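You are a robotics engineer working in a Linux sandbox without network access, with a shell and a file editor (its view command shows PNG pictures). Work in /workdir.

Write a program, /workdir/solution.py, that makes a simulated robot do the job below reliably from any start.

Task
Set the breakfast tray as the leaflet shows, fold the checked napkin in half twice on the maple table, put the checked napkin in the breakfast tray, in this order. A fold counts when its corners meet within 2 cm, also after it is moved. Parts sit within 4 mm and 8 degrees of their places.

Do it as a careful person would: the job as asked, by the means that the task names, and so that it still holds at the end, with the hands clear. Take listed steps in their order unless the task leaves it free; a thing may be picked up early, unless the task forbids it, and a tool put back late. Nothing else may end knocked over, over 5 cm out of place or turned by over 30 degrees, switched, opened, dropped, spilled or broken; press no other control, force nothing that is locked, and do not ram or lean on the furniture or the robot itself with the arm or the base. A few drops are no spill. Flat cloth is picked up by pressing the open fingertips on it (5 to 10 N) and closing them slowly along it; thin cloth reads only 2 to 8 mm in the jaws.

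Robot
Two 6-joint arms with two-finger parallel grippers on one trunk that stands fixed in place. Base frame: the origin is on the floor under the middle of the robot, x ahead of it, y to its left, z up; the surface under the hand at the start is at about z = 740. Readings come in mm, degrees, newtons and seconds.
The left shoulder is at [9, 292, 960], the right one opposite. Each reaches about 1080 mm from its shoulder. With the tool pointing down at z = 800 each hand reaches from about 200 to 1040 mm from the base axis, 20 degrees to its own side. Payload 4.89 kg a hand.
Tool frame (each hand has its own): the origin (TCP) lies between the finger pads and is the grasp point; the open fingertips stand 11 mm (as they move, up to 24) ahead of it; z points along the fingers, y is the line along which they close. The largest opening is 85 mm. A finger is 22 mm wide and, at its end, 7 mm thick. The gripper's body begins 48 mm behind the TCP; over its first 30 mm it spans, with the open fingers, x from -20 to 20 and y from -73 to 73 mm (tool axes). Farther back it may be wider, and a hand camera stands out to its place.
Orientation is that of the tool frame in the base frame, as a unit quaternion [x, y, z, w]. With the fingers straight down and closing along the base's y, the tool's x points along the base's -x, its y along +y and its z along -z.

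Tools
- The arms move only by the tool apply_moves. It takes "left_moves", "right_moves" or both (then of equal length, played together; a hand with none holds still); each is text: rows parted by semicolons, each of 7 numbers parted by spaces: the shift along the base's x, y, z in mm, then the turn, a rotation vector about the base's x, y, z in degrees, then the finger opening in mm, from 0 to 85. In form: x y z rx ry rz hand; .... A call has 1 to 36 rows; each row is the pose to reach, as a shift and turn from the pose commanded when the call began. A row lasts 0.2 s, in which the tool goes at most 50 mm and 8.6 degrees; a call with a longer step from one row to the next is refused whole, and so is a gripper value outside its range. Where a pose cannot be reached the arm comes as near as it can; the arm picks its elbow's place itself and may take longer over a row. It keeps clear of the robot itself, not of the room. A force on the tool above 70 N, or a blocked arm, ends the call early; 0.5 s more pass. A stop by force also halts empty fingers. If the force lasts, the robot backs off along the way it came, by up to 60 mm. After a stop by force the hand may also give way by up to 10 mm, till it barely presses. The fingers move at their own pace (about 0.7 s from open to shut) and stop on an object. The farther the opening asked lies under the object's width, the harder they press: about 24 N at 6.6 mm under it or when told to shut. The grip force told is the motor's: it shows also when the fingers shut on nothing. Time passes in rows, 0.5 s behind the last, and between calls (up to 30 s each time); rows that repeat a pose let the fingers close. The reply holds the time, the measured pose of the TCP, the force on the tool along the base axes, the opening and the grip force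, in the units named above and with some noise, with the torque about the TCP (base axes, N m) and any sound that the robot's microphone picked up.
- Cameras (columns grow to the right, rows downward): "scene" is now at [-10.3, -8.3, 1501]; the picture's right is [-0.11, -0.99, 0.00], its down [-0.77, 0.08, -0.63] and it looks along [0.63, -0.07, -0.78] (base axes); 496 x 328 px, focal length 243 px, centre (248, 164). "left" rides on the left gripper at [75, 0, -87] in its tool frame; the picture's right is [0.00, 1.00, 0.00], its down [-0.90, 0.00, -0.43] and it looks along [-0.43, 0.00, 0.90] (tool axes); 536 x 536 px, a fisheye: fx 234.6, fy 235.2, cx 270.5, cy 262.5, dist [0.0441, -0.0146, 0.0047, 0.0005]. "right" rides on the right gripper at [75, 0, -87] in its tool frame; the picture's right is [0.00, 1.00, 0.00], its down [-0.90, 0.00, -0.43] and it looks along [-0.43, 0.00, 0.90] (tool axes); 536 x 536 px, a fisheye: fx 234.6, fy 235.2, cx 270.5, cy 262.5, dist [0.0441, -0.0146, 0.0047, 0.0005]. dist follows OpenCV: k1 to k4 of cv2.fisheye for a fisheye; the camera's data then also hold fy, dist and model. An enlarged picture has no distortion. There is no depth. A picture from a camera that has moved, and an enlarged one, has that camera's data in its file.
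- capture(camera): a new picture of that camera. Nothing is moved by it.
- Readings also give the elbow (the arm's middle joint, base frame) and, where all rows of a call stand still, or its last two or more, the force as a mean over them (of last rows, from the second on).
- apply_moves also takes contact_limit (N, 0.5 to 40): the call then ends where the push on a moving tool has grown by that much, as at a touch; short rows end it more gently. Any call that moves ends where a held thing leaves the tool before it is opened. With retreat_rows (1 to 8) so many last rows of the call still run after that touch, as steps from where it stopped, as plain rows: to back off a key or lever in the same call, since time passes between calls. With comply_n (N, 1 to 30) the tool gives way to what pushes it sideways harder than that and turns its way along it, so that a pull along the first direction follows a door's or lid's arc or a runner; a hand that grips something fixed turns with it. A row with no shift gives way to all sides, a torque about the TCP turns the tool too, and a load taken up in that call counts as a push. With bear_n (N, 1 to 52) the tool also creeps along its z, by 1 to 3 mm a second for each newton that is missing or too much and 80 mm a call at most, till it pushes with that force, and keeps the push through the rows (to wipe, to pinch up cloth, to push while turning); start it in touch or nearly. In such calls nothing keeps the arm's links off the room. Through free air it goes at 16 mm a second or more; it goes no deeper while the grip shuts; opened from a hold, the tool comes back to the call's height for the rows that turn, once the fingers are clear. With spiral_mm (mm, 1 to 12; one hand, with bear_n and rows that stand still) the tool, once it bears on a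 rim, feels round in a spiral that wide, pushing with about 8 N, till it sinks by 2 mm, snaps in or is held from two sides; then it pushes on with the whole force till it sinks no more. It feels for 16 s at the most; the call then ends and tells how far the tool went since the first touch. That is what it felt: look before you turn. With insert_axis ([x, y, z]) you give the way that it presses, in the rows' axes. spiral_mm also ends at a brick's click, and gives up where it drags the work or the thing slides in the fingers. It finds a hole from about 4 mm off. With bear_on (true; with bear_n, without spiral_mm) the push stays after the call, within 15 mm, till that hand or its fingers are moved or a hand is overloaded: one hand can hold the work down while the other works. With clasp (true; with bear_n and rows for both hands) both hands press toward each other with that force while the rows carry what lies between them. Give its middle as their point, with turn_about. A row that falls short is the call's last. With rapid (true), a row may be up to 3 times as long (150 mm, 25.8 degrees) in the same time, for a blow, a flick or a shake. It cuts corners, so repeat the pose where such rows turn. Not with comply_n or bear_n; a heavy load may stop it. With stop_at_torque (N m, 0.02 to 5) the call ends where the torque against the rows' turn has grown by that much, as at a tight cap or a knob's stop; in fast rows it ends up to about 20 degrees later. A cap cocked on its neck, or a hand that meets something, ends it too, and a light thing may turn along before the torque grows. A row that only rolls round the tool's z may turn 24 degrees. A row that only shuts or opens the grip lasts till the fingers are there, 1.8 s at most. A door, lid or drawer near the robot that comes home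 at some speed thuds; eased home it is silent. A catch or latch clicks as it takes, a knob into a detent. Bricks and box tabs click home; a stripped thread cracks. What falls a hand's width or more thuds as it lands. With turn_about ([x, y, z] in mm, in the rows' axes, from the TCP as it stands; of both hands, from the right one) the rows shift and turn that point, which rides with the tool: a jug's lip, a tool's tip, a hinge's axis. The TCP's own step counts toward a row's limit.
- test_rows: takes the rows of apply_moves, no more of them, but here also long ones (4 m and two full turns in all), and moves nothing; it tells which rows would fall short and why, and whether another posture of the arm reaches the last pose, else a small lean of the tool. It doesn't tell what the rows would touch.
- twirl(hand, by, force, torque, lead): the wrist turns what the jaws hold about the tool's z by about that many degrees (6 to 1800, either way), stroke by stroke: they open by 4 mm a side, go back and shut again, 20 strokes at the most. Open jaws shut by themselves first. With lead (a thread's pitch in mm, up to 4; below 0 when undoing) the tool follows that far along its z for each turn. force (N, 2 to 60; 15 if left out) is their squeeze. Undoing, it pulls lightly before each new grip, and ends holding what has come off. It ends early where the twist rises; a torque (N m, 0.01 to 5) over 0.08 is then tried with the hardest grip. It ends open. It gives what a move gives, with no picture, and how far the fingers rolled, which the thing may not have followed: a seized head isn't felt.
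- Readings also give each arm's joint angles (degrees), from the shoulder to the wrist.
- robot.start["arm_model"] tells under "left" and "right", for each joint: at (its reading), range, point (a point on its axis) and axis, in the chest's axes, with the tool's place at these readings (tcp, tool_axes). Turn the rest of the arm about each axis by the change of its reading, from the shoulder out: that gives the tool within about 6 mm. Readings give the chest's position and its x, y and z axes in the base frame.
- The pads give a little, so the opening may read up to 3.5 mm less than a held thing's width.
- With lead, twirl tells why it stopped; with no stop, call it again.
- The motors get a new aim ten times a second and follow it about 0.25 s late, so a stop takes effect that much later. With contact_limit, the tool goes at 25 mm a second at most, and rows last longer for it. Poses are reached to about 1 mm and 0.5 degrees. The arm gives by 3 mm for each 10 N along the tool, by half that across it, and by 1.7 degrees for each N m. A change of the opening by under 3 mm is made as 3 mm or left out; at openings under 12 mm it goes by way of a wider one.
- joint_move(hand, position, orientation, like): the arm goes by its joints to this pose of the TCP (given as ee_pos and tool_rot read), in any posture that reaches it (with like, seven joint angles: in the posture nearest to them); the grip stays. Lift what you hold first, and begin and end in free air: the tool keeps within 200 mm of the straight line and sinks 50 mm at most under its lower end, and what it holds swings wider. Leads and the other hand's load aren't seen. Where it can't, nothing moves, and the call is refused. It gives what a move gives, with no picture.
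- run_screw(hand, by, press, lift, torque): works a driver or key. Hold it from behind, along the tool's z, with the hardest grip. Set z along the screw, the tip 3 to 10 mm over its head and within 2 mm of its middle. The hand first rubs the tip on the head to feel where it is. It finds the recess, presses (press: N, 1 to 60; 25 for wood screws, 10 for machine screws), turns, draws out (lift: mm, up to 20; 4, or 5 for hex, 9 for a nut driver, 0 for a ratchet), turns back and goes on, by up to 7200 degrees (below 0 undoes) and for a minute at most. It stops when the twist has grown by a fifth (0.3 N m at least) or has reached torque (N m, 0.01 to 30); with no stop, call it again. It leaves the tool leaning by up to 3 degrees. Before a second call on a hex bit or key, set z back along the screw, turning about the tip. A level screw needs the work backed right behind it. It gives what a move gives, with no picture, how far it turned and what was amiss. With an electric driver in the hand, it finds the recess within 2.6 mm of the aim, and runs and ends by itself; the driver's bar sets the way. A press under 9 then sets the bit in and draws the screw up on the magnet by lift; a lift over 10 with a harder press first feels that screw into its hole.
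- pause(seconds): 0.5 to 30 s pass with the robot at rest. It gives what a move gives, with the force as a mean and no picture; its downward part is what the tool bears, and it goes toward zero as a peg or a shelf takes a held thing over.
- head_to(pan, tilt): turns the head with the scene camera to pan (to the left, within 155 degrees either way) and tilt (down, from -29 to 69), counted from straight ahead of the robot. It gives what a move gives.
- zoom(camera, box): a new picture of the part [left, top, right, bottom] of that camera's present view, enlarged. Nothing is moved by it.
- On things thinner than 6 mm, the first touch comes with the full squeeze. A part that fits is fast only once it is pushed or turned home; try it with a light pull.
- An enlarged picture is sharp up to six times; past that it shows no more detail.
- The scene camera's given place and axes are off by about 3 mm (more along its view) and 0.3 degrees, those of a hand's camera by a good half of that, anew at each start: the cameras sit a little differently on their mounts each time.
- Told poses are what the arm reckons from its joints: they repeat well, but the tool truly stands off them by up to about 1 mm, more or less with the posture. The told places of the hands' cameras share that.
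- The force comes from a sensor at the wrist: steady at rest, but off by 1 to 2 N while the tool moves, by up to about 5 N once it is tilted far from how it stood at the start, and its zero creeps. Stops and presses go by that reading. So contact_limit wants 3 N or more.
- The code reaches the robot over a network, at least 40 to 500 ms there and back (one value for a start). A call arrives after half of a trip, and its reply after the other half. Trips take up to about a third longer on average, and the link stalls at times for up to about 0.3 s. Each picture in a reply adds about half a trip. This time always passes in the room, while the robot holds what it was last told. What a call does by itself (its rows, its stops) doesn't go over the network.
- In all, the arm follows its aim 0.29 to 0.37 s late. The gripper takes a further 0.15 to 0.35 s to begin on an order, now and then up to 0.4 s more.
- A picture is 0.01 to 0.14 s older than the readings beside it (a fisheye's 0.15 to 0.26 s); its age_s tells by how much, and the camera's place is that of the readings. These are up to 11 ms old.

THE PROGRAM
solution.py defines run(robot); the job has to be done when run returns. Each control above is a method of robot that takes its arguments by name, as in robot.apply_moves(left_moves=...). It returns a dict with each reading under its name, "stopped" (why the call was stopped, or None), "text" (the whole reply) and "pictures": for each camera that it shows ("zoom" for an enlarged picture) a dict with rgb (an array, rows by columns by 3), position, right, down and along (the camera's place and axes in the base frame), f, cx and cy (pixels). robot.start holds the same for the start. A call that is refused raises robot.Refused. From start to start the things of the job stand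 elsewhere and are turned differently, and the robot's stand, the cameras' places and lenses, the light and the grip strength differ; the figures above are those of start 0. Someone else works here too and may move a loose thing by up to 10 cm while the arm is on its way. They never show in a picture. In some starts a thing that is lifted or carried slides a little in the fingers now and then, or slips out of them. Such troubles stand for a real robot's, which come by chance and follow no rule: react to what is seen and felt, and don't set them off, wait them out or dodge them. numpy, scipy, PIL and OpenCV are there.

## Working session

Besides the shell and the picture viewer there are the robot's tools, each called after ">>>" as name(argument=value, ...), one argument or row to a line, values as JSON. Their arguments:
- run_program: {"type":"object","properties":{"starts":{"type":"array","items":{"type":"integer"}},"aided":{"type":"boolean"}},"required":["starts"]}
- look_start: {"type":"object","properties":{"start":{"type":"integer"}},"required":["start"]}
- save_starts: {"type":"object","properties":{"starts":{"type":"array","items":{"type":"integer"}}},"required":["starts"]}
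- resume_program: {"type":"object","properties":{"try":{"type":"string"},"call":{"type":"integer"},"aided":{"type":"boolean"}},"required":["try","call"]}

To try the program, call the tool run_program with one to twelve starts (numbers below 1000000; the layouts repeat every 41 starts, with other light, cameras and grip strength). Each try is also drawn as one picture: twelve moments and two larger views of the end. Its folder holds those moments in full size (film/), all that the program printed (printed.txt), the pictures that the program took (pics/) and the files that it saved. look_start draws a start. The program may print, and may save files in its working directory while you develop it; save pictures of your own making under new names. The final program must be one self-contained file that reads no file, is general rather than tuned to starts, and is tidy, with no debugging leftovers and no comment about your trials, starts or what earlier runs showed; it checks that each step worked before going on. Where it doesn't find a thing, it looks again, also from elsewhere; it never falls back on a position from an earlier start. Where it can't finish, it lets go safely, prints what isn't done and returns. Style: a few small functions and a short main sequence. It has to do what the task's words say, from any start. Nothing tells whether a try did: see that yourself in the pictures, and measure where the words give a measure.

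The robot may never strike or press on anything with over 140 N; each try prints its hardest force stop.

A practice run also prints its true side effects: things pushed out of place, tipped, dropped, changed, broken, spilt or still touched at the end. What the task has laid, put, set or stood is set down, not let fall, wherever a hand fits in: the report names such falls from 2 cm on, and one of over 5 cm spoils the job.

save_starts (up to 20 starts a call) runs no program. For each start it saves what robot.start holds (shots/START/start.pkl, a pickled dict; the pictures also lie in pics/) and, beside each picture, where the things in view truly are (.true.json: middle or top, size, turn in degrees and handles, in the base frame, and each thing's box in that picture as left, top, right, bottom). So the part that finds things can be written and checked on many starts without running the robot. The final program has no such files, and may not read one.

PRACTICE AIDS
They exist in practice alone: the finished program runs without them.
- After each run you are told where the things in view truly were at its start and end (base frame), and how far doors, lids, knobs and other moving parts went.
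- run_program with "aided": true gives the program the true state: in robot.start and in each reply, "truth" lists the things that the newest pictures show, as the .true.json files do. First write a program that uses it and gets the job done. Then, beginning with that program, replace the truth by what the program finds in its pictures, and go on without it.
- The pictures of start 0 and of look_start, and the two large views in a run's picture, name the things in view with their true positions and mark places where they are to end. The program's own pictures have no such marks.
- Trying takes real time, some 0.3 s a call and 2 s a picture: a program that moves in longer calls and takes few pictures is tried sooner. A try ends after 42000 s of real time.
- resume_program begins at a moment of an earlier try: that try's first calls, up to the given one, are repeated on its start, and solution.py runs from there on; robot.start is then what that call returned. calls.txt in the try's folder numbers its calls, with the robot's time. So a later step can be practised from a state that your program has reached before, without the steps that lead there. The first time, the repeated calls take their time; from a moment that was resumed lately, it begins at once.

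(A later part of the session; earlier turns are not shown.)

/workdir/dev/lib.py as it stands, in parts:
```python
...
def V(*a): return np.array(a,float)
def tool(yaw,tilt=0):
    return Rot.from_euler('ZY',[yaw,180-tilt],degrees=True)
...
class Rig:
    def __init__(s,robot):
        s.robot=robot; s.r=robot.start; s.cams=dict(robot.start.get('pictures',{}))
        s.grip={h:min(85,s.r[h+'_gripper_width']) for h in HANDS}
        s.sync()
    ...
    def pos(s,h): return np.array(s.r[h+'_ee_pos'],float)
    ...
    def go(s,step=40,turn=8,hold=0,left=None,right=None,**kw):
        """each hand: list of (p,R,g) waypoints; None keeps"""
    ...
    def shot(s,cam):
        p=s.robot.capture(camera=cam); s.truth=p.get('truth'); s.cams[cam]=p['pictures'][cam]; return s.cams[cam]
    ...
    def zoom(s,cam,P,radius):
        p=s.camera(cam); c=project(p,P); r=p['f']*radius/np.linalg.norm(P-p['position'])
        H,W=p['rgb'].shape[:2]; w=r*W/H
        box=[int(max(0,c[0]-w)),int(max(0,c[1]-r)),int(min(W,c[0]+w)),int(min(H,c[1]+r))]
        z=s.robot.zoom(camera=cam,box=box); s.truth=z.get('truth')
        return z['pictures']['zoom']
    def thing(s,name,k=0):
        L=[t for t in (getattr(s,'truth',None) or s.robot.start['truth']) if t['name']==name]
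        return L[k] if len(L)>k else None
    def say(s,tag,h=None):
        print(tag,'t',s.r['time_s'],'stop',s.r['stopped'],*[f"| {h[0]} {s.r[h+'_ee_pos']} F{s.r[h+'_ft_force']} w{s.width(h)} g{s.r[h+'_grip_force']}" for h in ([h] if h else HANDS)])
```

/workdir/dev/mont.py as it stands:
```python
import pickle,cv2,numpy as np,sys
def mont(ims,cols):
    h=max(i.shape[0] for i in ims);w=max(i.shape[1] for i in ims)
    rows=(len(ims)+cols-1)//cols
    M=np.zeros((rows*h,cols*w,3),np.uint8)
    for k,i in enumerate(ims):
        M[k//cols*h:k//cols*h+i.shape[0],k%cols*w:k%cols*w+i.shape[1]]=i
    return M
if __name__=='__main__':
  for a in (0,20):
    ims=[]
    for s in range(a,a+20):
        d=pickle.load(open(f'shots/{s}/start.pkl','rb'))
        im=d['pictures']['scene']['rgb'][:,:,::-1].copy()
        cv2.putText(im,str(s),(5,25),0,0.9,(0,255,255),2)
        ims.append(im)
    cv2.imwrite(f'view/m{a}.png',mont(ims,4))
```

>>> run_program(
  starts=[0],
  aided=true,
)

```text
start 0: the program ran to its end; ended at 30 s after 24 calls; force stops 0; side effects: check napkin is still touched; picture: runs/004_start0/film.png
truly, at the start (base frame, mm): breakfast tray middle [704.0, -436.0, 751.0], turned -14.0 degrees; egg cup middle [717.0, 141.0, 766.0], turned -87.0 degrees; boiled egg middle [826.0, 148.0, 772.0], turned -87.0 degrees; egg cup middle [720.0, 61.0, 766.0], turned -87.0 degrees; boiled egg middle [830.0, 68.0, 772.0], turned -87.0 degrees; small salt shaker middle [635.0, 58.0, 772.0], turned -87.0 degrees; small pepper shaker middle [632.0, 137.0, 772.0], turned -87.0 degrees; checked napkin middle [800.0, -199.0, 763.0], its own corners [[850.0, -143.0, 749.0], [838.0, -255.0, 741.0], [856.0, -261.0, 741.0], [728.0, -199.0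, 741.0]], 20% lying open; maple table top [722.0, -90.0, 740.0], turned -90.0 degrees; breakfast tray top [694.0, -474.0, 745.0], turned -14.0 degrees; grey side tray middle [737.0, 142.0, 749.0], turned -87.0 degrees
truly, at the end (base frame, mm): breakfast tray middle [704.0, -436.0, 751.0], turned -14.0 degrees; egg cup middle [717.0, 141.0, 766.0], turned -87.0 degrees; boiled egg middle [826.0, 148.0, 772.0], turned -87.0 degrees; egg cup middle [720.0, 61.0, 766.0], turned -87.0 degrees; boiled egg middle [830.0, 68.0, 772.0], turned -87.0 degrees; small salt shaker middle [635.0, 58.0, 772.0], turned -87.0 degrees; small pepper shaker middle [632.0, 137.0, 772.0], turned -87.0 degrees; checked napkin middle [603.0, -150.0, 1114.0], its own corners [[645.0, -114.0, 1074.0], [663.0, -191.0, 1064.0], [635.0, -173.0, 1048.0], [539.0, -172.0, 1084.0]], 13% lying open; maple table top [722.0, -90.0, 740.0], turned -90.0 degrees; breakfast tray top [694.0, -474.0, 745.0], turned -14.0 degrees; grey side tray middle [737.0, 142.0, 749.0], turned -87.0 degrees; small white wash tub middle [707.0, 435.0, 782.0], turned -90.0 degrees; teal t-shirt middle [705.0, 450.0, 777.0], its own corners (two of the hem, then the upper outer ends) [[623.0, 440.0, 746.0], [693.0, 454.0, 745.0], [752.0, 352.0, 745.0], [647.0, 524.0, 745.0]], the middle of its top edge [794.0, 424.0, 746.0], 20% lying open
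{'position': array([ 638.1, -319.1,  999.3]), 'right': array([0.001 , 1.    , 0.0021]), 'down': array([ 0.9024, -0.0018,  0.4311]), 'along': array([ 0.4311,  0.0014, -0.9024]), 'f': 407.2, 'cx': 269.2, 'cy': 314.7, 'age_s': 0.231, 'rgb': (536, 536, 3)}
above t 11.4 stop None | r [800.4, -198.9, 823.3] F[-0.3, -0.2, -0.1] w40.4 g0.1
touch t 14.7 stop stopped in row 2 (right hand): the force on the tool changed by as much as was asked; the commanded pose now lies on the row's line, as far along as the tool got | r [800.3, -199.1, 765.2] F[-0.2, 0.5, 1.8] w40.8 g0.4
time_s: 14.7
left_ee_pos: [499.6, 300.3, 1000.1]
left_tool_rot: [0.0, 1.0, 0.0, 0.0]
left_ft_force: [0.1, 0.0, 0.3]
left_wrist_torque: [0.01, 0.0, 0.02]
left_gripper_width: 85.2
left_grip_force: 0.0
left_joint angles: [-1.9, -4.0, 0.0, 115.2, 111.2, 90.0, -1.9]
left_elbow: [30.1, 412.1, 1383.9]
right_ee_pos: [800.3, -199.1, 765.2]
right_tool_rot: [0.0, 1.0, -0.001, -0.001]
right_ft_force: [-0.2, 0.5, 1.8]
right_wrist_torque: [-0.06, -0.02, -0.01]
right_gripper_width: 40.8
right_grip_force: 0.4
right_joint angles: [6.7, 51.8, 0.0, 71.5, 123.1, 90.1, 6.7]
right_elbow: [390.9, -374.0, 1223.1]
right joints allow a turn about the tool's z of: [160.0, -180.0]
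chest position: [-0.2, 0.1, 960.0]
chest axes: [[1.0, 0.0, 0.0], [0.0, 1.0, 0.0], [0.0, 0.0, 1.0]]
head pan, tilt: [-6.3, 50.9]
stopped in row 2 (right hand): the force on the tool changed by as much as was asked; the commanded pose now lies on the row's line, as far along as the tool got
shut t 21.5 stop None | r [801.0, -198.9, 768.9] F[1.7, 0.3, 6.8] w6.8 g9.8
up t 25.7 stop None | r [599.6, -149.8, 1150.1] F[-0.2, 0.1, -0.3] w4.4 g4.3
{'name': 'checked napkin', 'centre': [603.0, -150.0, 1114.0], 'corners': [[677.0, -188.0, 1106.0], [690.0, -142.0, 1094.0], [543.0, -102.0, 1079.0], [546.0, -183.0, 1066.0]], 'top_z': 1161.0, 'own_corners': [[645.0, -114.0, 1074.0], [663.0, -191.0, 1064.0], [635.0, -173.0, 1048.0], [539.0, -172.0, 1084.0]], 'lies_open': 0.13}
look t 30.1 stop None | l [559.5, 100.4, 1000.2] F[0.5, 0.7, -0.2] w85.2 g0.0 | r [599.7, -149.8, 1150.1] F[-0.1, -0.1, -0.2] w4.4 g3.8
{'name': 'checked napkin', 'centre': [603.0, -150.0, 1114.0], 'corners': [[677.0, -187.0, 1106.0], [690.0, -141.0, 1094.0], [543.0, -102.0, 1079.0], [546.0, -183.0, 1066.0]], 'top_z': 1161.0, 'own_corners': [[645.0, -114.0, 1074.0], [663.0, -191.0, 1064.0], [635.0, -173.0, 1048.0], [539.0, -172.0, 1084.0]], 'lies_open': 0.13}
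```

```bash
cd /workdir; d=$(ls -d runs/* | tail -1); cat $d/printed.txt; cat $d/calls.txt | tr '\n' ';'; ls $d/pics/*.png
```

```text
{'position': array([ 638.1, -319.1,  999.3]), 'right': array([0.001 , 1.    , 0.0021]), 'down': array([ 0.9024, -0.0018,  0.4311]), 'along': array([ 0.4311,  0.0014, -0.9024]), 'f': 407.2, 'cx': 269.2, 'cy': 314.7, 'age_s': 0.231, 'rgb': (536, 536, 3)}
above t 11.4 stop None | r [800.4, -198.9, 823.3] F[-0.3, -0.2, -0.1] w40.4 g0.1
touch t 14.7 stop stopped in row 2 (right hand): the force on the tool changed by as much as was asked; the commanded pose now lies on the row's line, as far along as the tool got | r [800.3, -199.1, 765.2] F[-0.2, 0.5, 1.8] w40.8 g0.4
time_s: 14.7
left_ee_pos: [499.6, 300.3, 1000.1]
left_tool_rot: [0.0, 1.0, 0.0, 0.0]
left_ft_force: [0.1, 0.0, 0.3]
left_wrist_torque: [0.01, 0.0, 0.02]
left_gripper_width: 85.2
left_grip_force: 0.0
left_joint angles: [-1.9, -4.0, 0.0, 115.2, 111.2, 90.0, -1.9]
left_elbow: [30.1, 412.1, 1383.9]
right_ee_pos: [800.3, -199.1, 765.2]
right_tool_rot: [0.0, 1.0, -0.001, -0.001]
right_ft_force: [-0.2, 0.5, 1.8]
right_wrist_torque: [-0.06, -0.02, -0.01]
right_gripper_width: 40.8
right_grip_force: 0.4
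right_joint angles: [6.7, 51.8, 0.0, 71.5, 123.1, 90.1, 6.7]
right_elbow: [390.9, -374.0, 1223.1]
right joints allow a turn about the tool's z of: [160.0, -180.0]
chest position: [-0.2, 0.1, 960.0]
chest axes: [[1.0, 0.0, 0.0], [0.0, 1.0, 0.0], [0.0, 0.0, 1.0]]
head pan, tilt: [-6.3, 50.9]
stopped in row 2 (right hand): the force on the tool changed by as much as was asked; the commanded pose now lies on the row's line, as far along as the tool got
shut t 21.5 stop None | r [801.0, -198.9, 768.9] F[1.7, 0.3, 6.8] w6.8 g9.8
up t 25.7 stop None | r [599.6, -149.8, 1150.1] F[-0.2, 0.1, -0.3] w4.4 g4.3
{'name': 'checked napkin', 'centre': [603.0, -150.0, 1114.0], 'corners': [[677.0, -188.0, 1106.0], [690.0, -142.0, 1094.0], [543.0, -102.0, 1079.0], [546.0, -183.0, 1066.0]], 'top_z': 1161.0, 'own_corners': [[645.0, -114.0, 1074.0], [663.0, -191.0, 1064.0], [635.0, -173.0, 1048.0], [539.0, -172.0, 1084.0]], 'lies_open': 0.13}
look t 30.1 stop None | l [559.5, 100.4, 1000.2] F[0.5, 0.7, -0.2] w85.2 g0.0 | r [599.7, -149.8, 1150.1] F[-0.1, -0.1, -0.2] w4.4 g3.8
{'name': 'checked napkin', 'centre': [603.0, -150.0, 1114.0], 'corners': [[677.0, -187.0, 1106.0], [690.0, -141.0, 1094.0], [543.0, -102.0, 1079.0], [546.0, -183.0, 1066.0]], 'top_z': 1161.0, 'own_corners': [[645.0, -114.0, 1074.0], [663.0, -191.0, 1064.0], [635.0, -173.0, 1048.0], [539.0, -172.0, 1084.0]], 'lies_open': 0.13}
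1 2.3 s apply_moves;2 2.4 s capture;3 2.5 s zoom;4 3.6 s apply_moves;5 3.7 s capture;6 3.9 s zoom;7 6.8 s apply_moves;8 6.9 s capture;9 7.0 s zoom;10 7.1 s zoom;11 7.2 s zoom;12 9.8 s apply_moves;13 9.8 s capture;14 10.0 s zoom;15 11.4 s apply_moves;16 14.7 s apply_moves;17 21.5 s apply_moves;18 21.6 s capture;19 25.7 s apply_moves;20 25.8 s capture;21 25.9 s zoom;22 30.1 s apply_moves;23 30.2 s capture;24 30.3 s zoom;runs/004_start0/pics/000_left.png
runs/004_start0/pics/000_right.png
runs/004_start0/pics/000_scene.png
runs/004_start0/pics/002_right.png
runs/004_start0/pics/003_zoom.png
runs/004_start0/pics/005_right.png
runs/004_start0/pics/006_zoom.png
runs/004_start0/pics/009_right.png
runs/004_start0/pics/010_zoom.png
runs/004_start0/pics/011_zoom.png
runs/004_start0/pics/012_zoom.png
runs/004_start0/pics/014_right.png
runs/004_start0/pics/015_zoom.png
runs/004_start0/pics/021_right.png
runs/004_start0/pics/023_scene.png
runs/004_start0/pics/024_zoom.png
runs/004_start0/pics/026_left.png
runs/004_start0/pics/027_zoom.png
```

```bash
cd /workdir; cat > dev/show.py <<'E'
import cv2,glob,sys,os
sys.path.insert(0,os.path.dirname(__file__))
from mont import mont
d=sys.argv[1]; cols=int(sys.argv[2]); sc=float(sys.argv[3]); ids=sys.argv[4:]
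fs=sorted(glob.glob(d+'/pics/*.png'))
if ids and ids[0].isdigit(): fs=[f for i in ids for f in fs if int(os.path.basename(f).split('_')[0])==int(i)]
elif ids: fs=[f for f in fs if any(i in os.path.basename(f) for i in ids)]
ims=[]
for f in fs:
    im=cv2.resize(cv2.imread(f),None,fx=sc,fy=sc,interpolation=cv2.INTER_AREA if sc<1 else cv2.INTER_CUBIC)
    cv2.putText(im,os.path.basename(f)[:-4],(3,14),0,0.5,(0,255,255),1); ims.append(im)
cv2.imwrite('view/a.png',mont(ims,cols))
E
ls -l --time-style=full-iso runs/004_start0/pics/*.png | awk '{print $7,$9}'; python3 dev/show.py runs/004_start0 3 1 3 6 10 11 12 15 21 24 27
```

```text
00:00:00.000000000 runs/004_start0/pics/000_left.png
00:00:00.000000000 runs/004_start0/pics/000_right.png
00:00:00.000000000 runs/004_start0/pics/000_scene.png
00:00:00.000000000 runs/004_start0/pics/002_right.png
00:00:00.000000000 runs/004_start0/pics/003_zoom.png
00:00:00.000000000 runs/004_start0/pics/005_right.png
00:00:00.000000000 runs/004_start0/pics/006_zoom.png
00:00:00.000000000 runs/004_start0/pics/009_right.png
00:00:00.000000000 runs/004_start0/pics/010_zoom.png
00:00:00.000000000 runs/004_start0/pics/011_zoom.png
00:00:00.000000000 runs/004_start0/pics/012_zoom.png
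00:00:00.000000000 runs/004_start0/pics/014_right.png
00:00:00.000000000 runs/004_start0/pics/015_zoom.png
00:00:00.000000000 runs/004_start0/pics/021_right.png
00:00:00.000000000 runs/004_start0/pics/023_scene.png
00:00:00.000000000 runs/004_start0/pics/024_zoom.png
00:00:00.000000000 runs/004_start0/pics/026_left.png
00:00:00.000000000 runs/004_start0/pics/027_zoom.png
```

View /workdir/view/a.png

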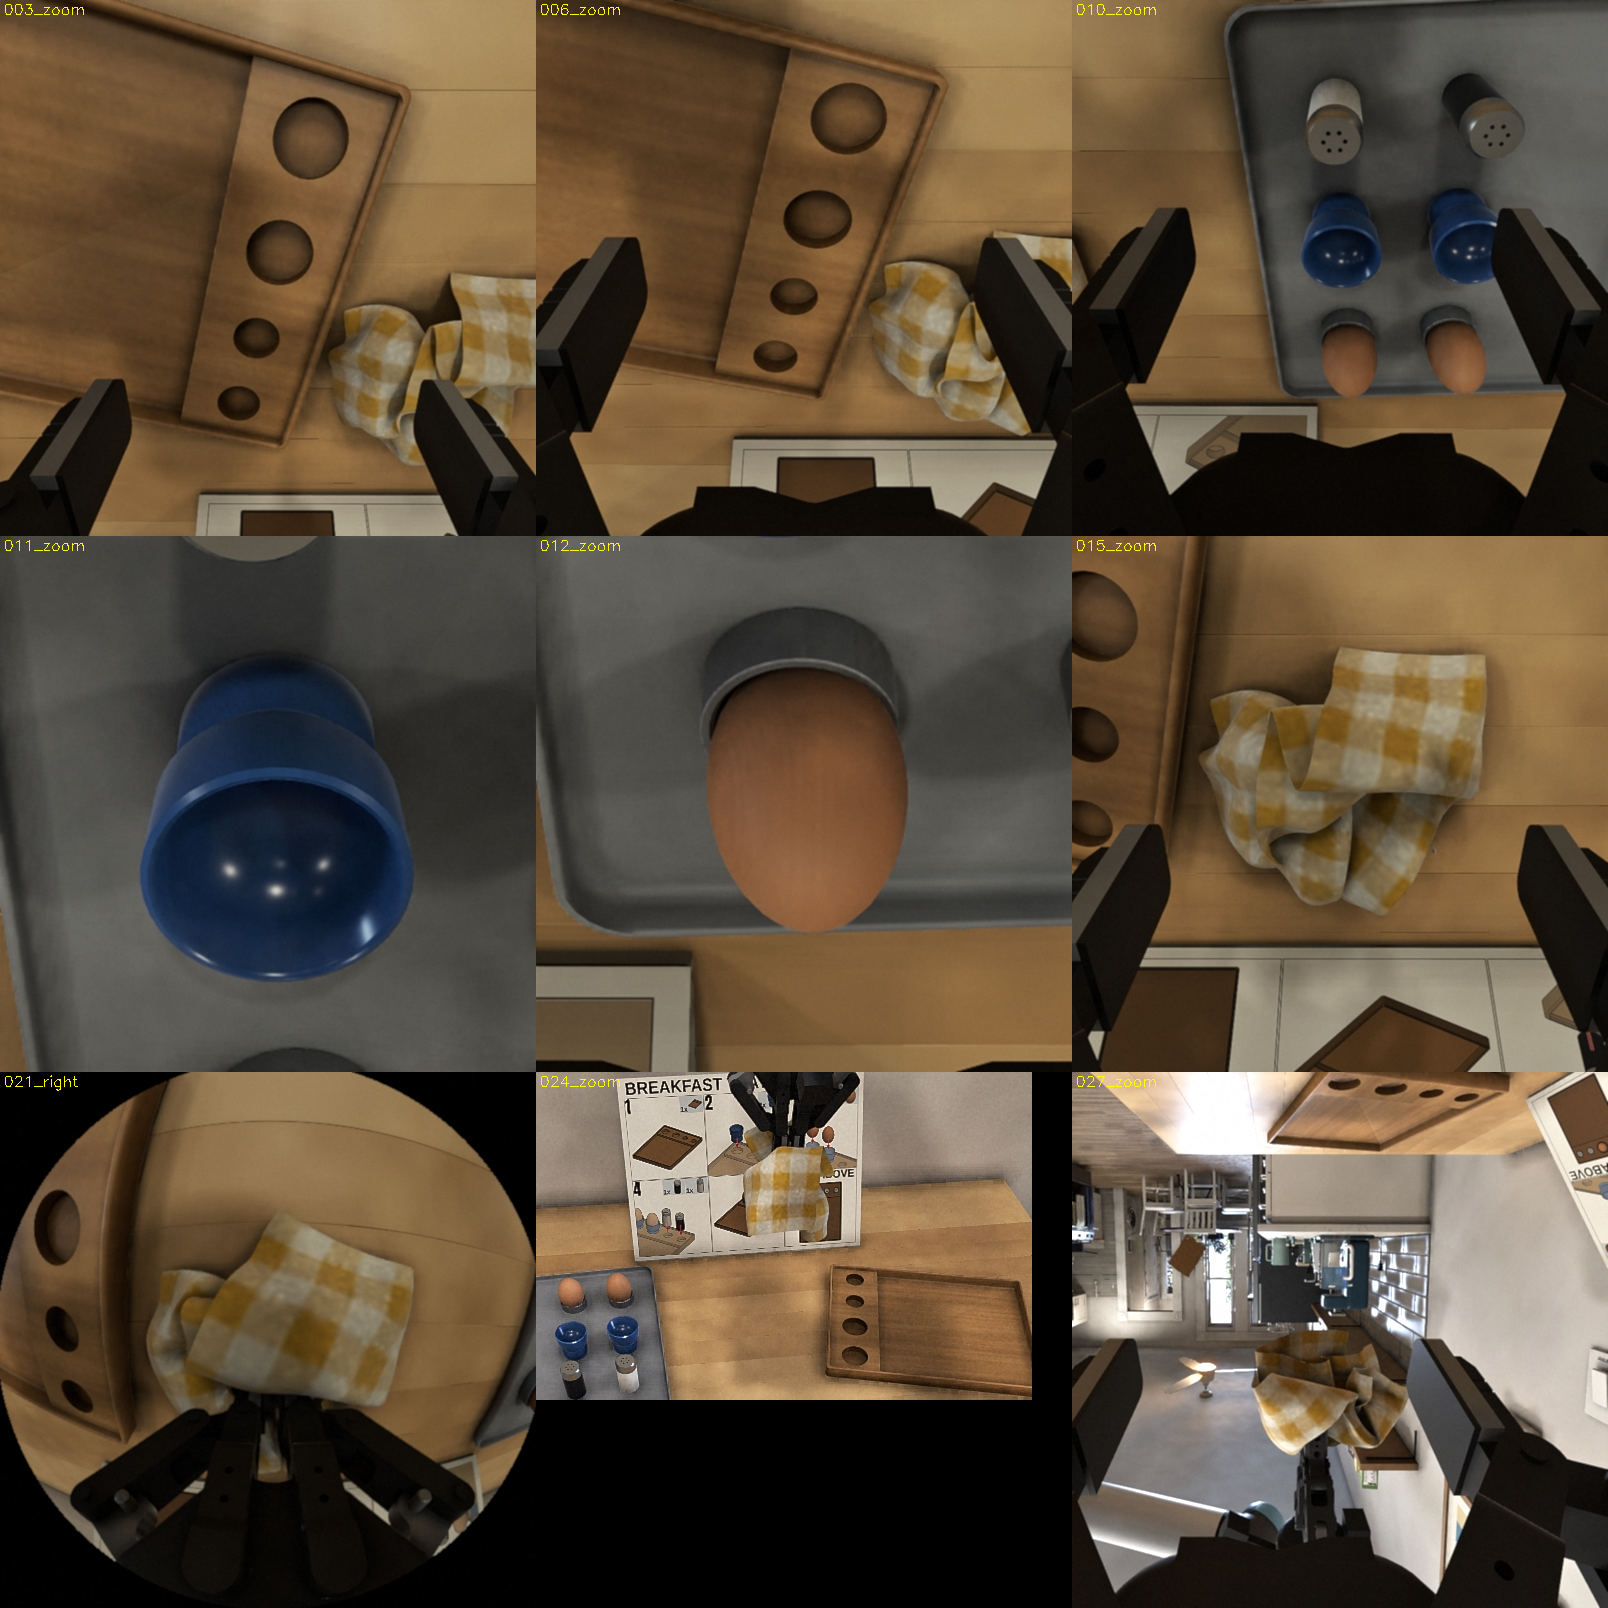

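```bash
cd /workdir; which gcc g++ cc clang; pip list 2>/dev/null | head -30
python3 - <<'E'
s=open('dev/lib.py').read()
s=s.replace("s.robot=robot; s.r=robot.start;","s.t0=time.time(); s.robot=robot; s.r=robot.start;")
s=s.replace("print(tag,'t',s.r['time_s'],'stop',s.r['stopped'],","print(tag,'t',s.r['time_s'],'real',round(time.time()-s.t0),'stop',(s.r['stopped'] or '')[:18],")
open('dev/lib.py','w').write(s)
E
cat > dev/e2.py <<'E'
def run(robot):
    g=Rig(robot)
    N=g.thing('checked napkin'); c=V(*N['centre']); C=np.array(N['own_corners']); tb=g.thing('maple table')['top']
    d=C[:,:2]-c[:2]
    sc=np.linalg.norm(d,axis=1)+0.5*(C[:,2]-740)
    k=np.argmax(sc); u=d[k]/np.linalg.norm(d[k]); P=C[k]-np.r_[u,0]*14
    yaw=(np.degrees(np.arctan2(u[1],u[0]))+90)%180-90
    print('corner',k,C[k],yaw)
    g.go(right=(V(c[0]-60,c[1],900),tool(0)),left=(V(500,300,1000),)); g.say('over','right')
    g.zoom('right',c,130)
    g.go(right=(V(P[0],P[1],800),tool(yaw),35)); g.say('above','right')
    g.go(right=(V(P[0],P[1],768),)); g.say('near','right')
    g.go(right=(V(P[0],P[1],745),),contact_limit=4); g.say('touch','right')
    g.go(right=(None,None,0),bear_n=6); g.say('shut','right')
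    g.shot('right')
    Q=V(tb[0]-200,tb[1]-150,1180)
    g.go(right=[(g.pos('right')+V(0,0,250),),(Q,tool(0))],left=[(),(Q+V(0,280,-200),tool(90,-75))],hold=3); g.say('up')
    g.zoom('scene',Q-V(0,0,150),220); print(g.thing('checked napkin'))
    g.zoom('left',Q-V(0,0,150),220)
    g.go(right=[(Q+V(0,0,-90),),(Q+V(0,20,-140),),(Q+V(0,200,-330),),(V(Q[0],Q[1]+300,775),)],left=[(V(500,400,1000),tool(0))],step=30); g.say('laid','right')
    g.go(right=[(None,None,40),(g.pos('right')+V(0,0,60),),(V(Q[0]-40,Q[1]+130,1000),None,85)]); g.say('free','right')
    g.shot('right'); print(g.thing('checked napkin'))
    g.zoom('scene',V(Q[0],Q[1]+130,740),200); g.say('end','right')
E
cat dev/lib.py dev/e2.py > solution.py
```

```text
which: no gcc in (/usr/local/sbin:/usr/local/bin:/usr/sbin:/usr/bin:/sbin:/bin)
which: no g++ in (/usr/local/sbin:/usr/local/bin:/usr/sbin:/usr/bin:/sbin:/bin)
which: no cc in (/usr/local/sbin:/usr/local/bin:/usr/sbin:/usr/bin:/sbin:/bin)
which: no clang in (/usr/local/sbin:/usr/local/bin:/usr/sbin:/usr/bin:/sbin:/bin)
```

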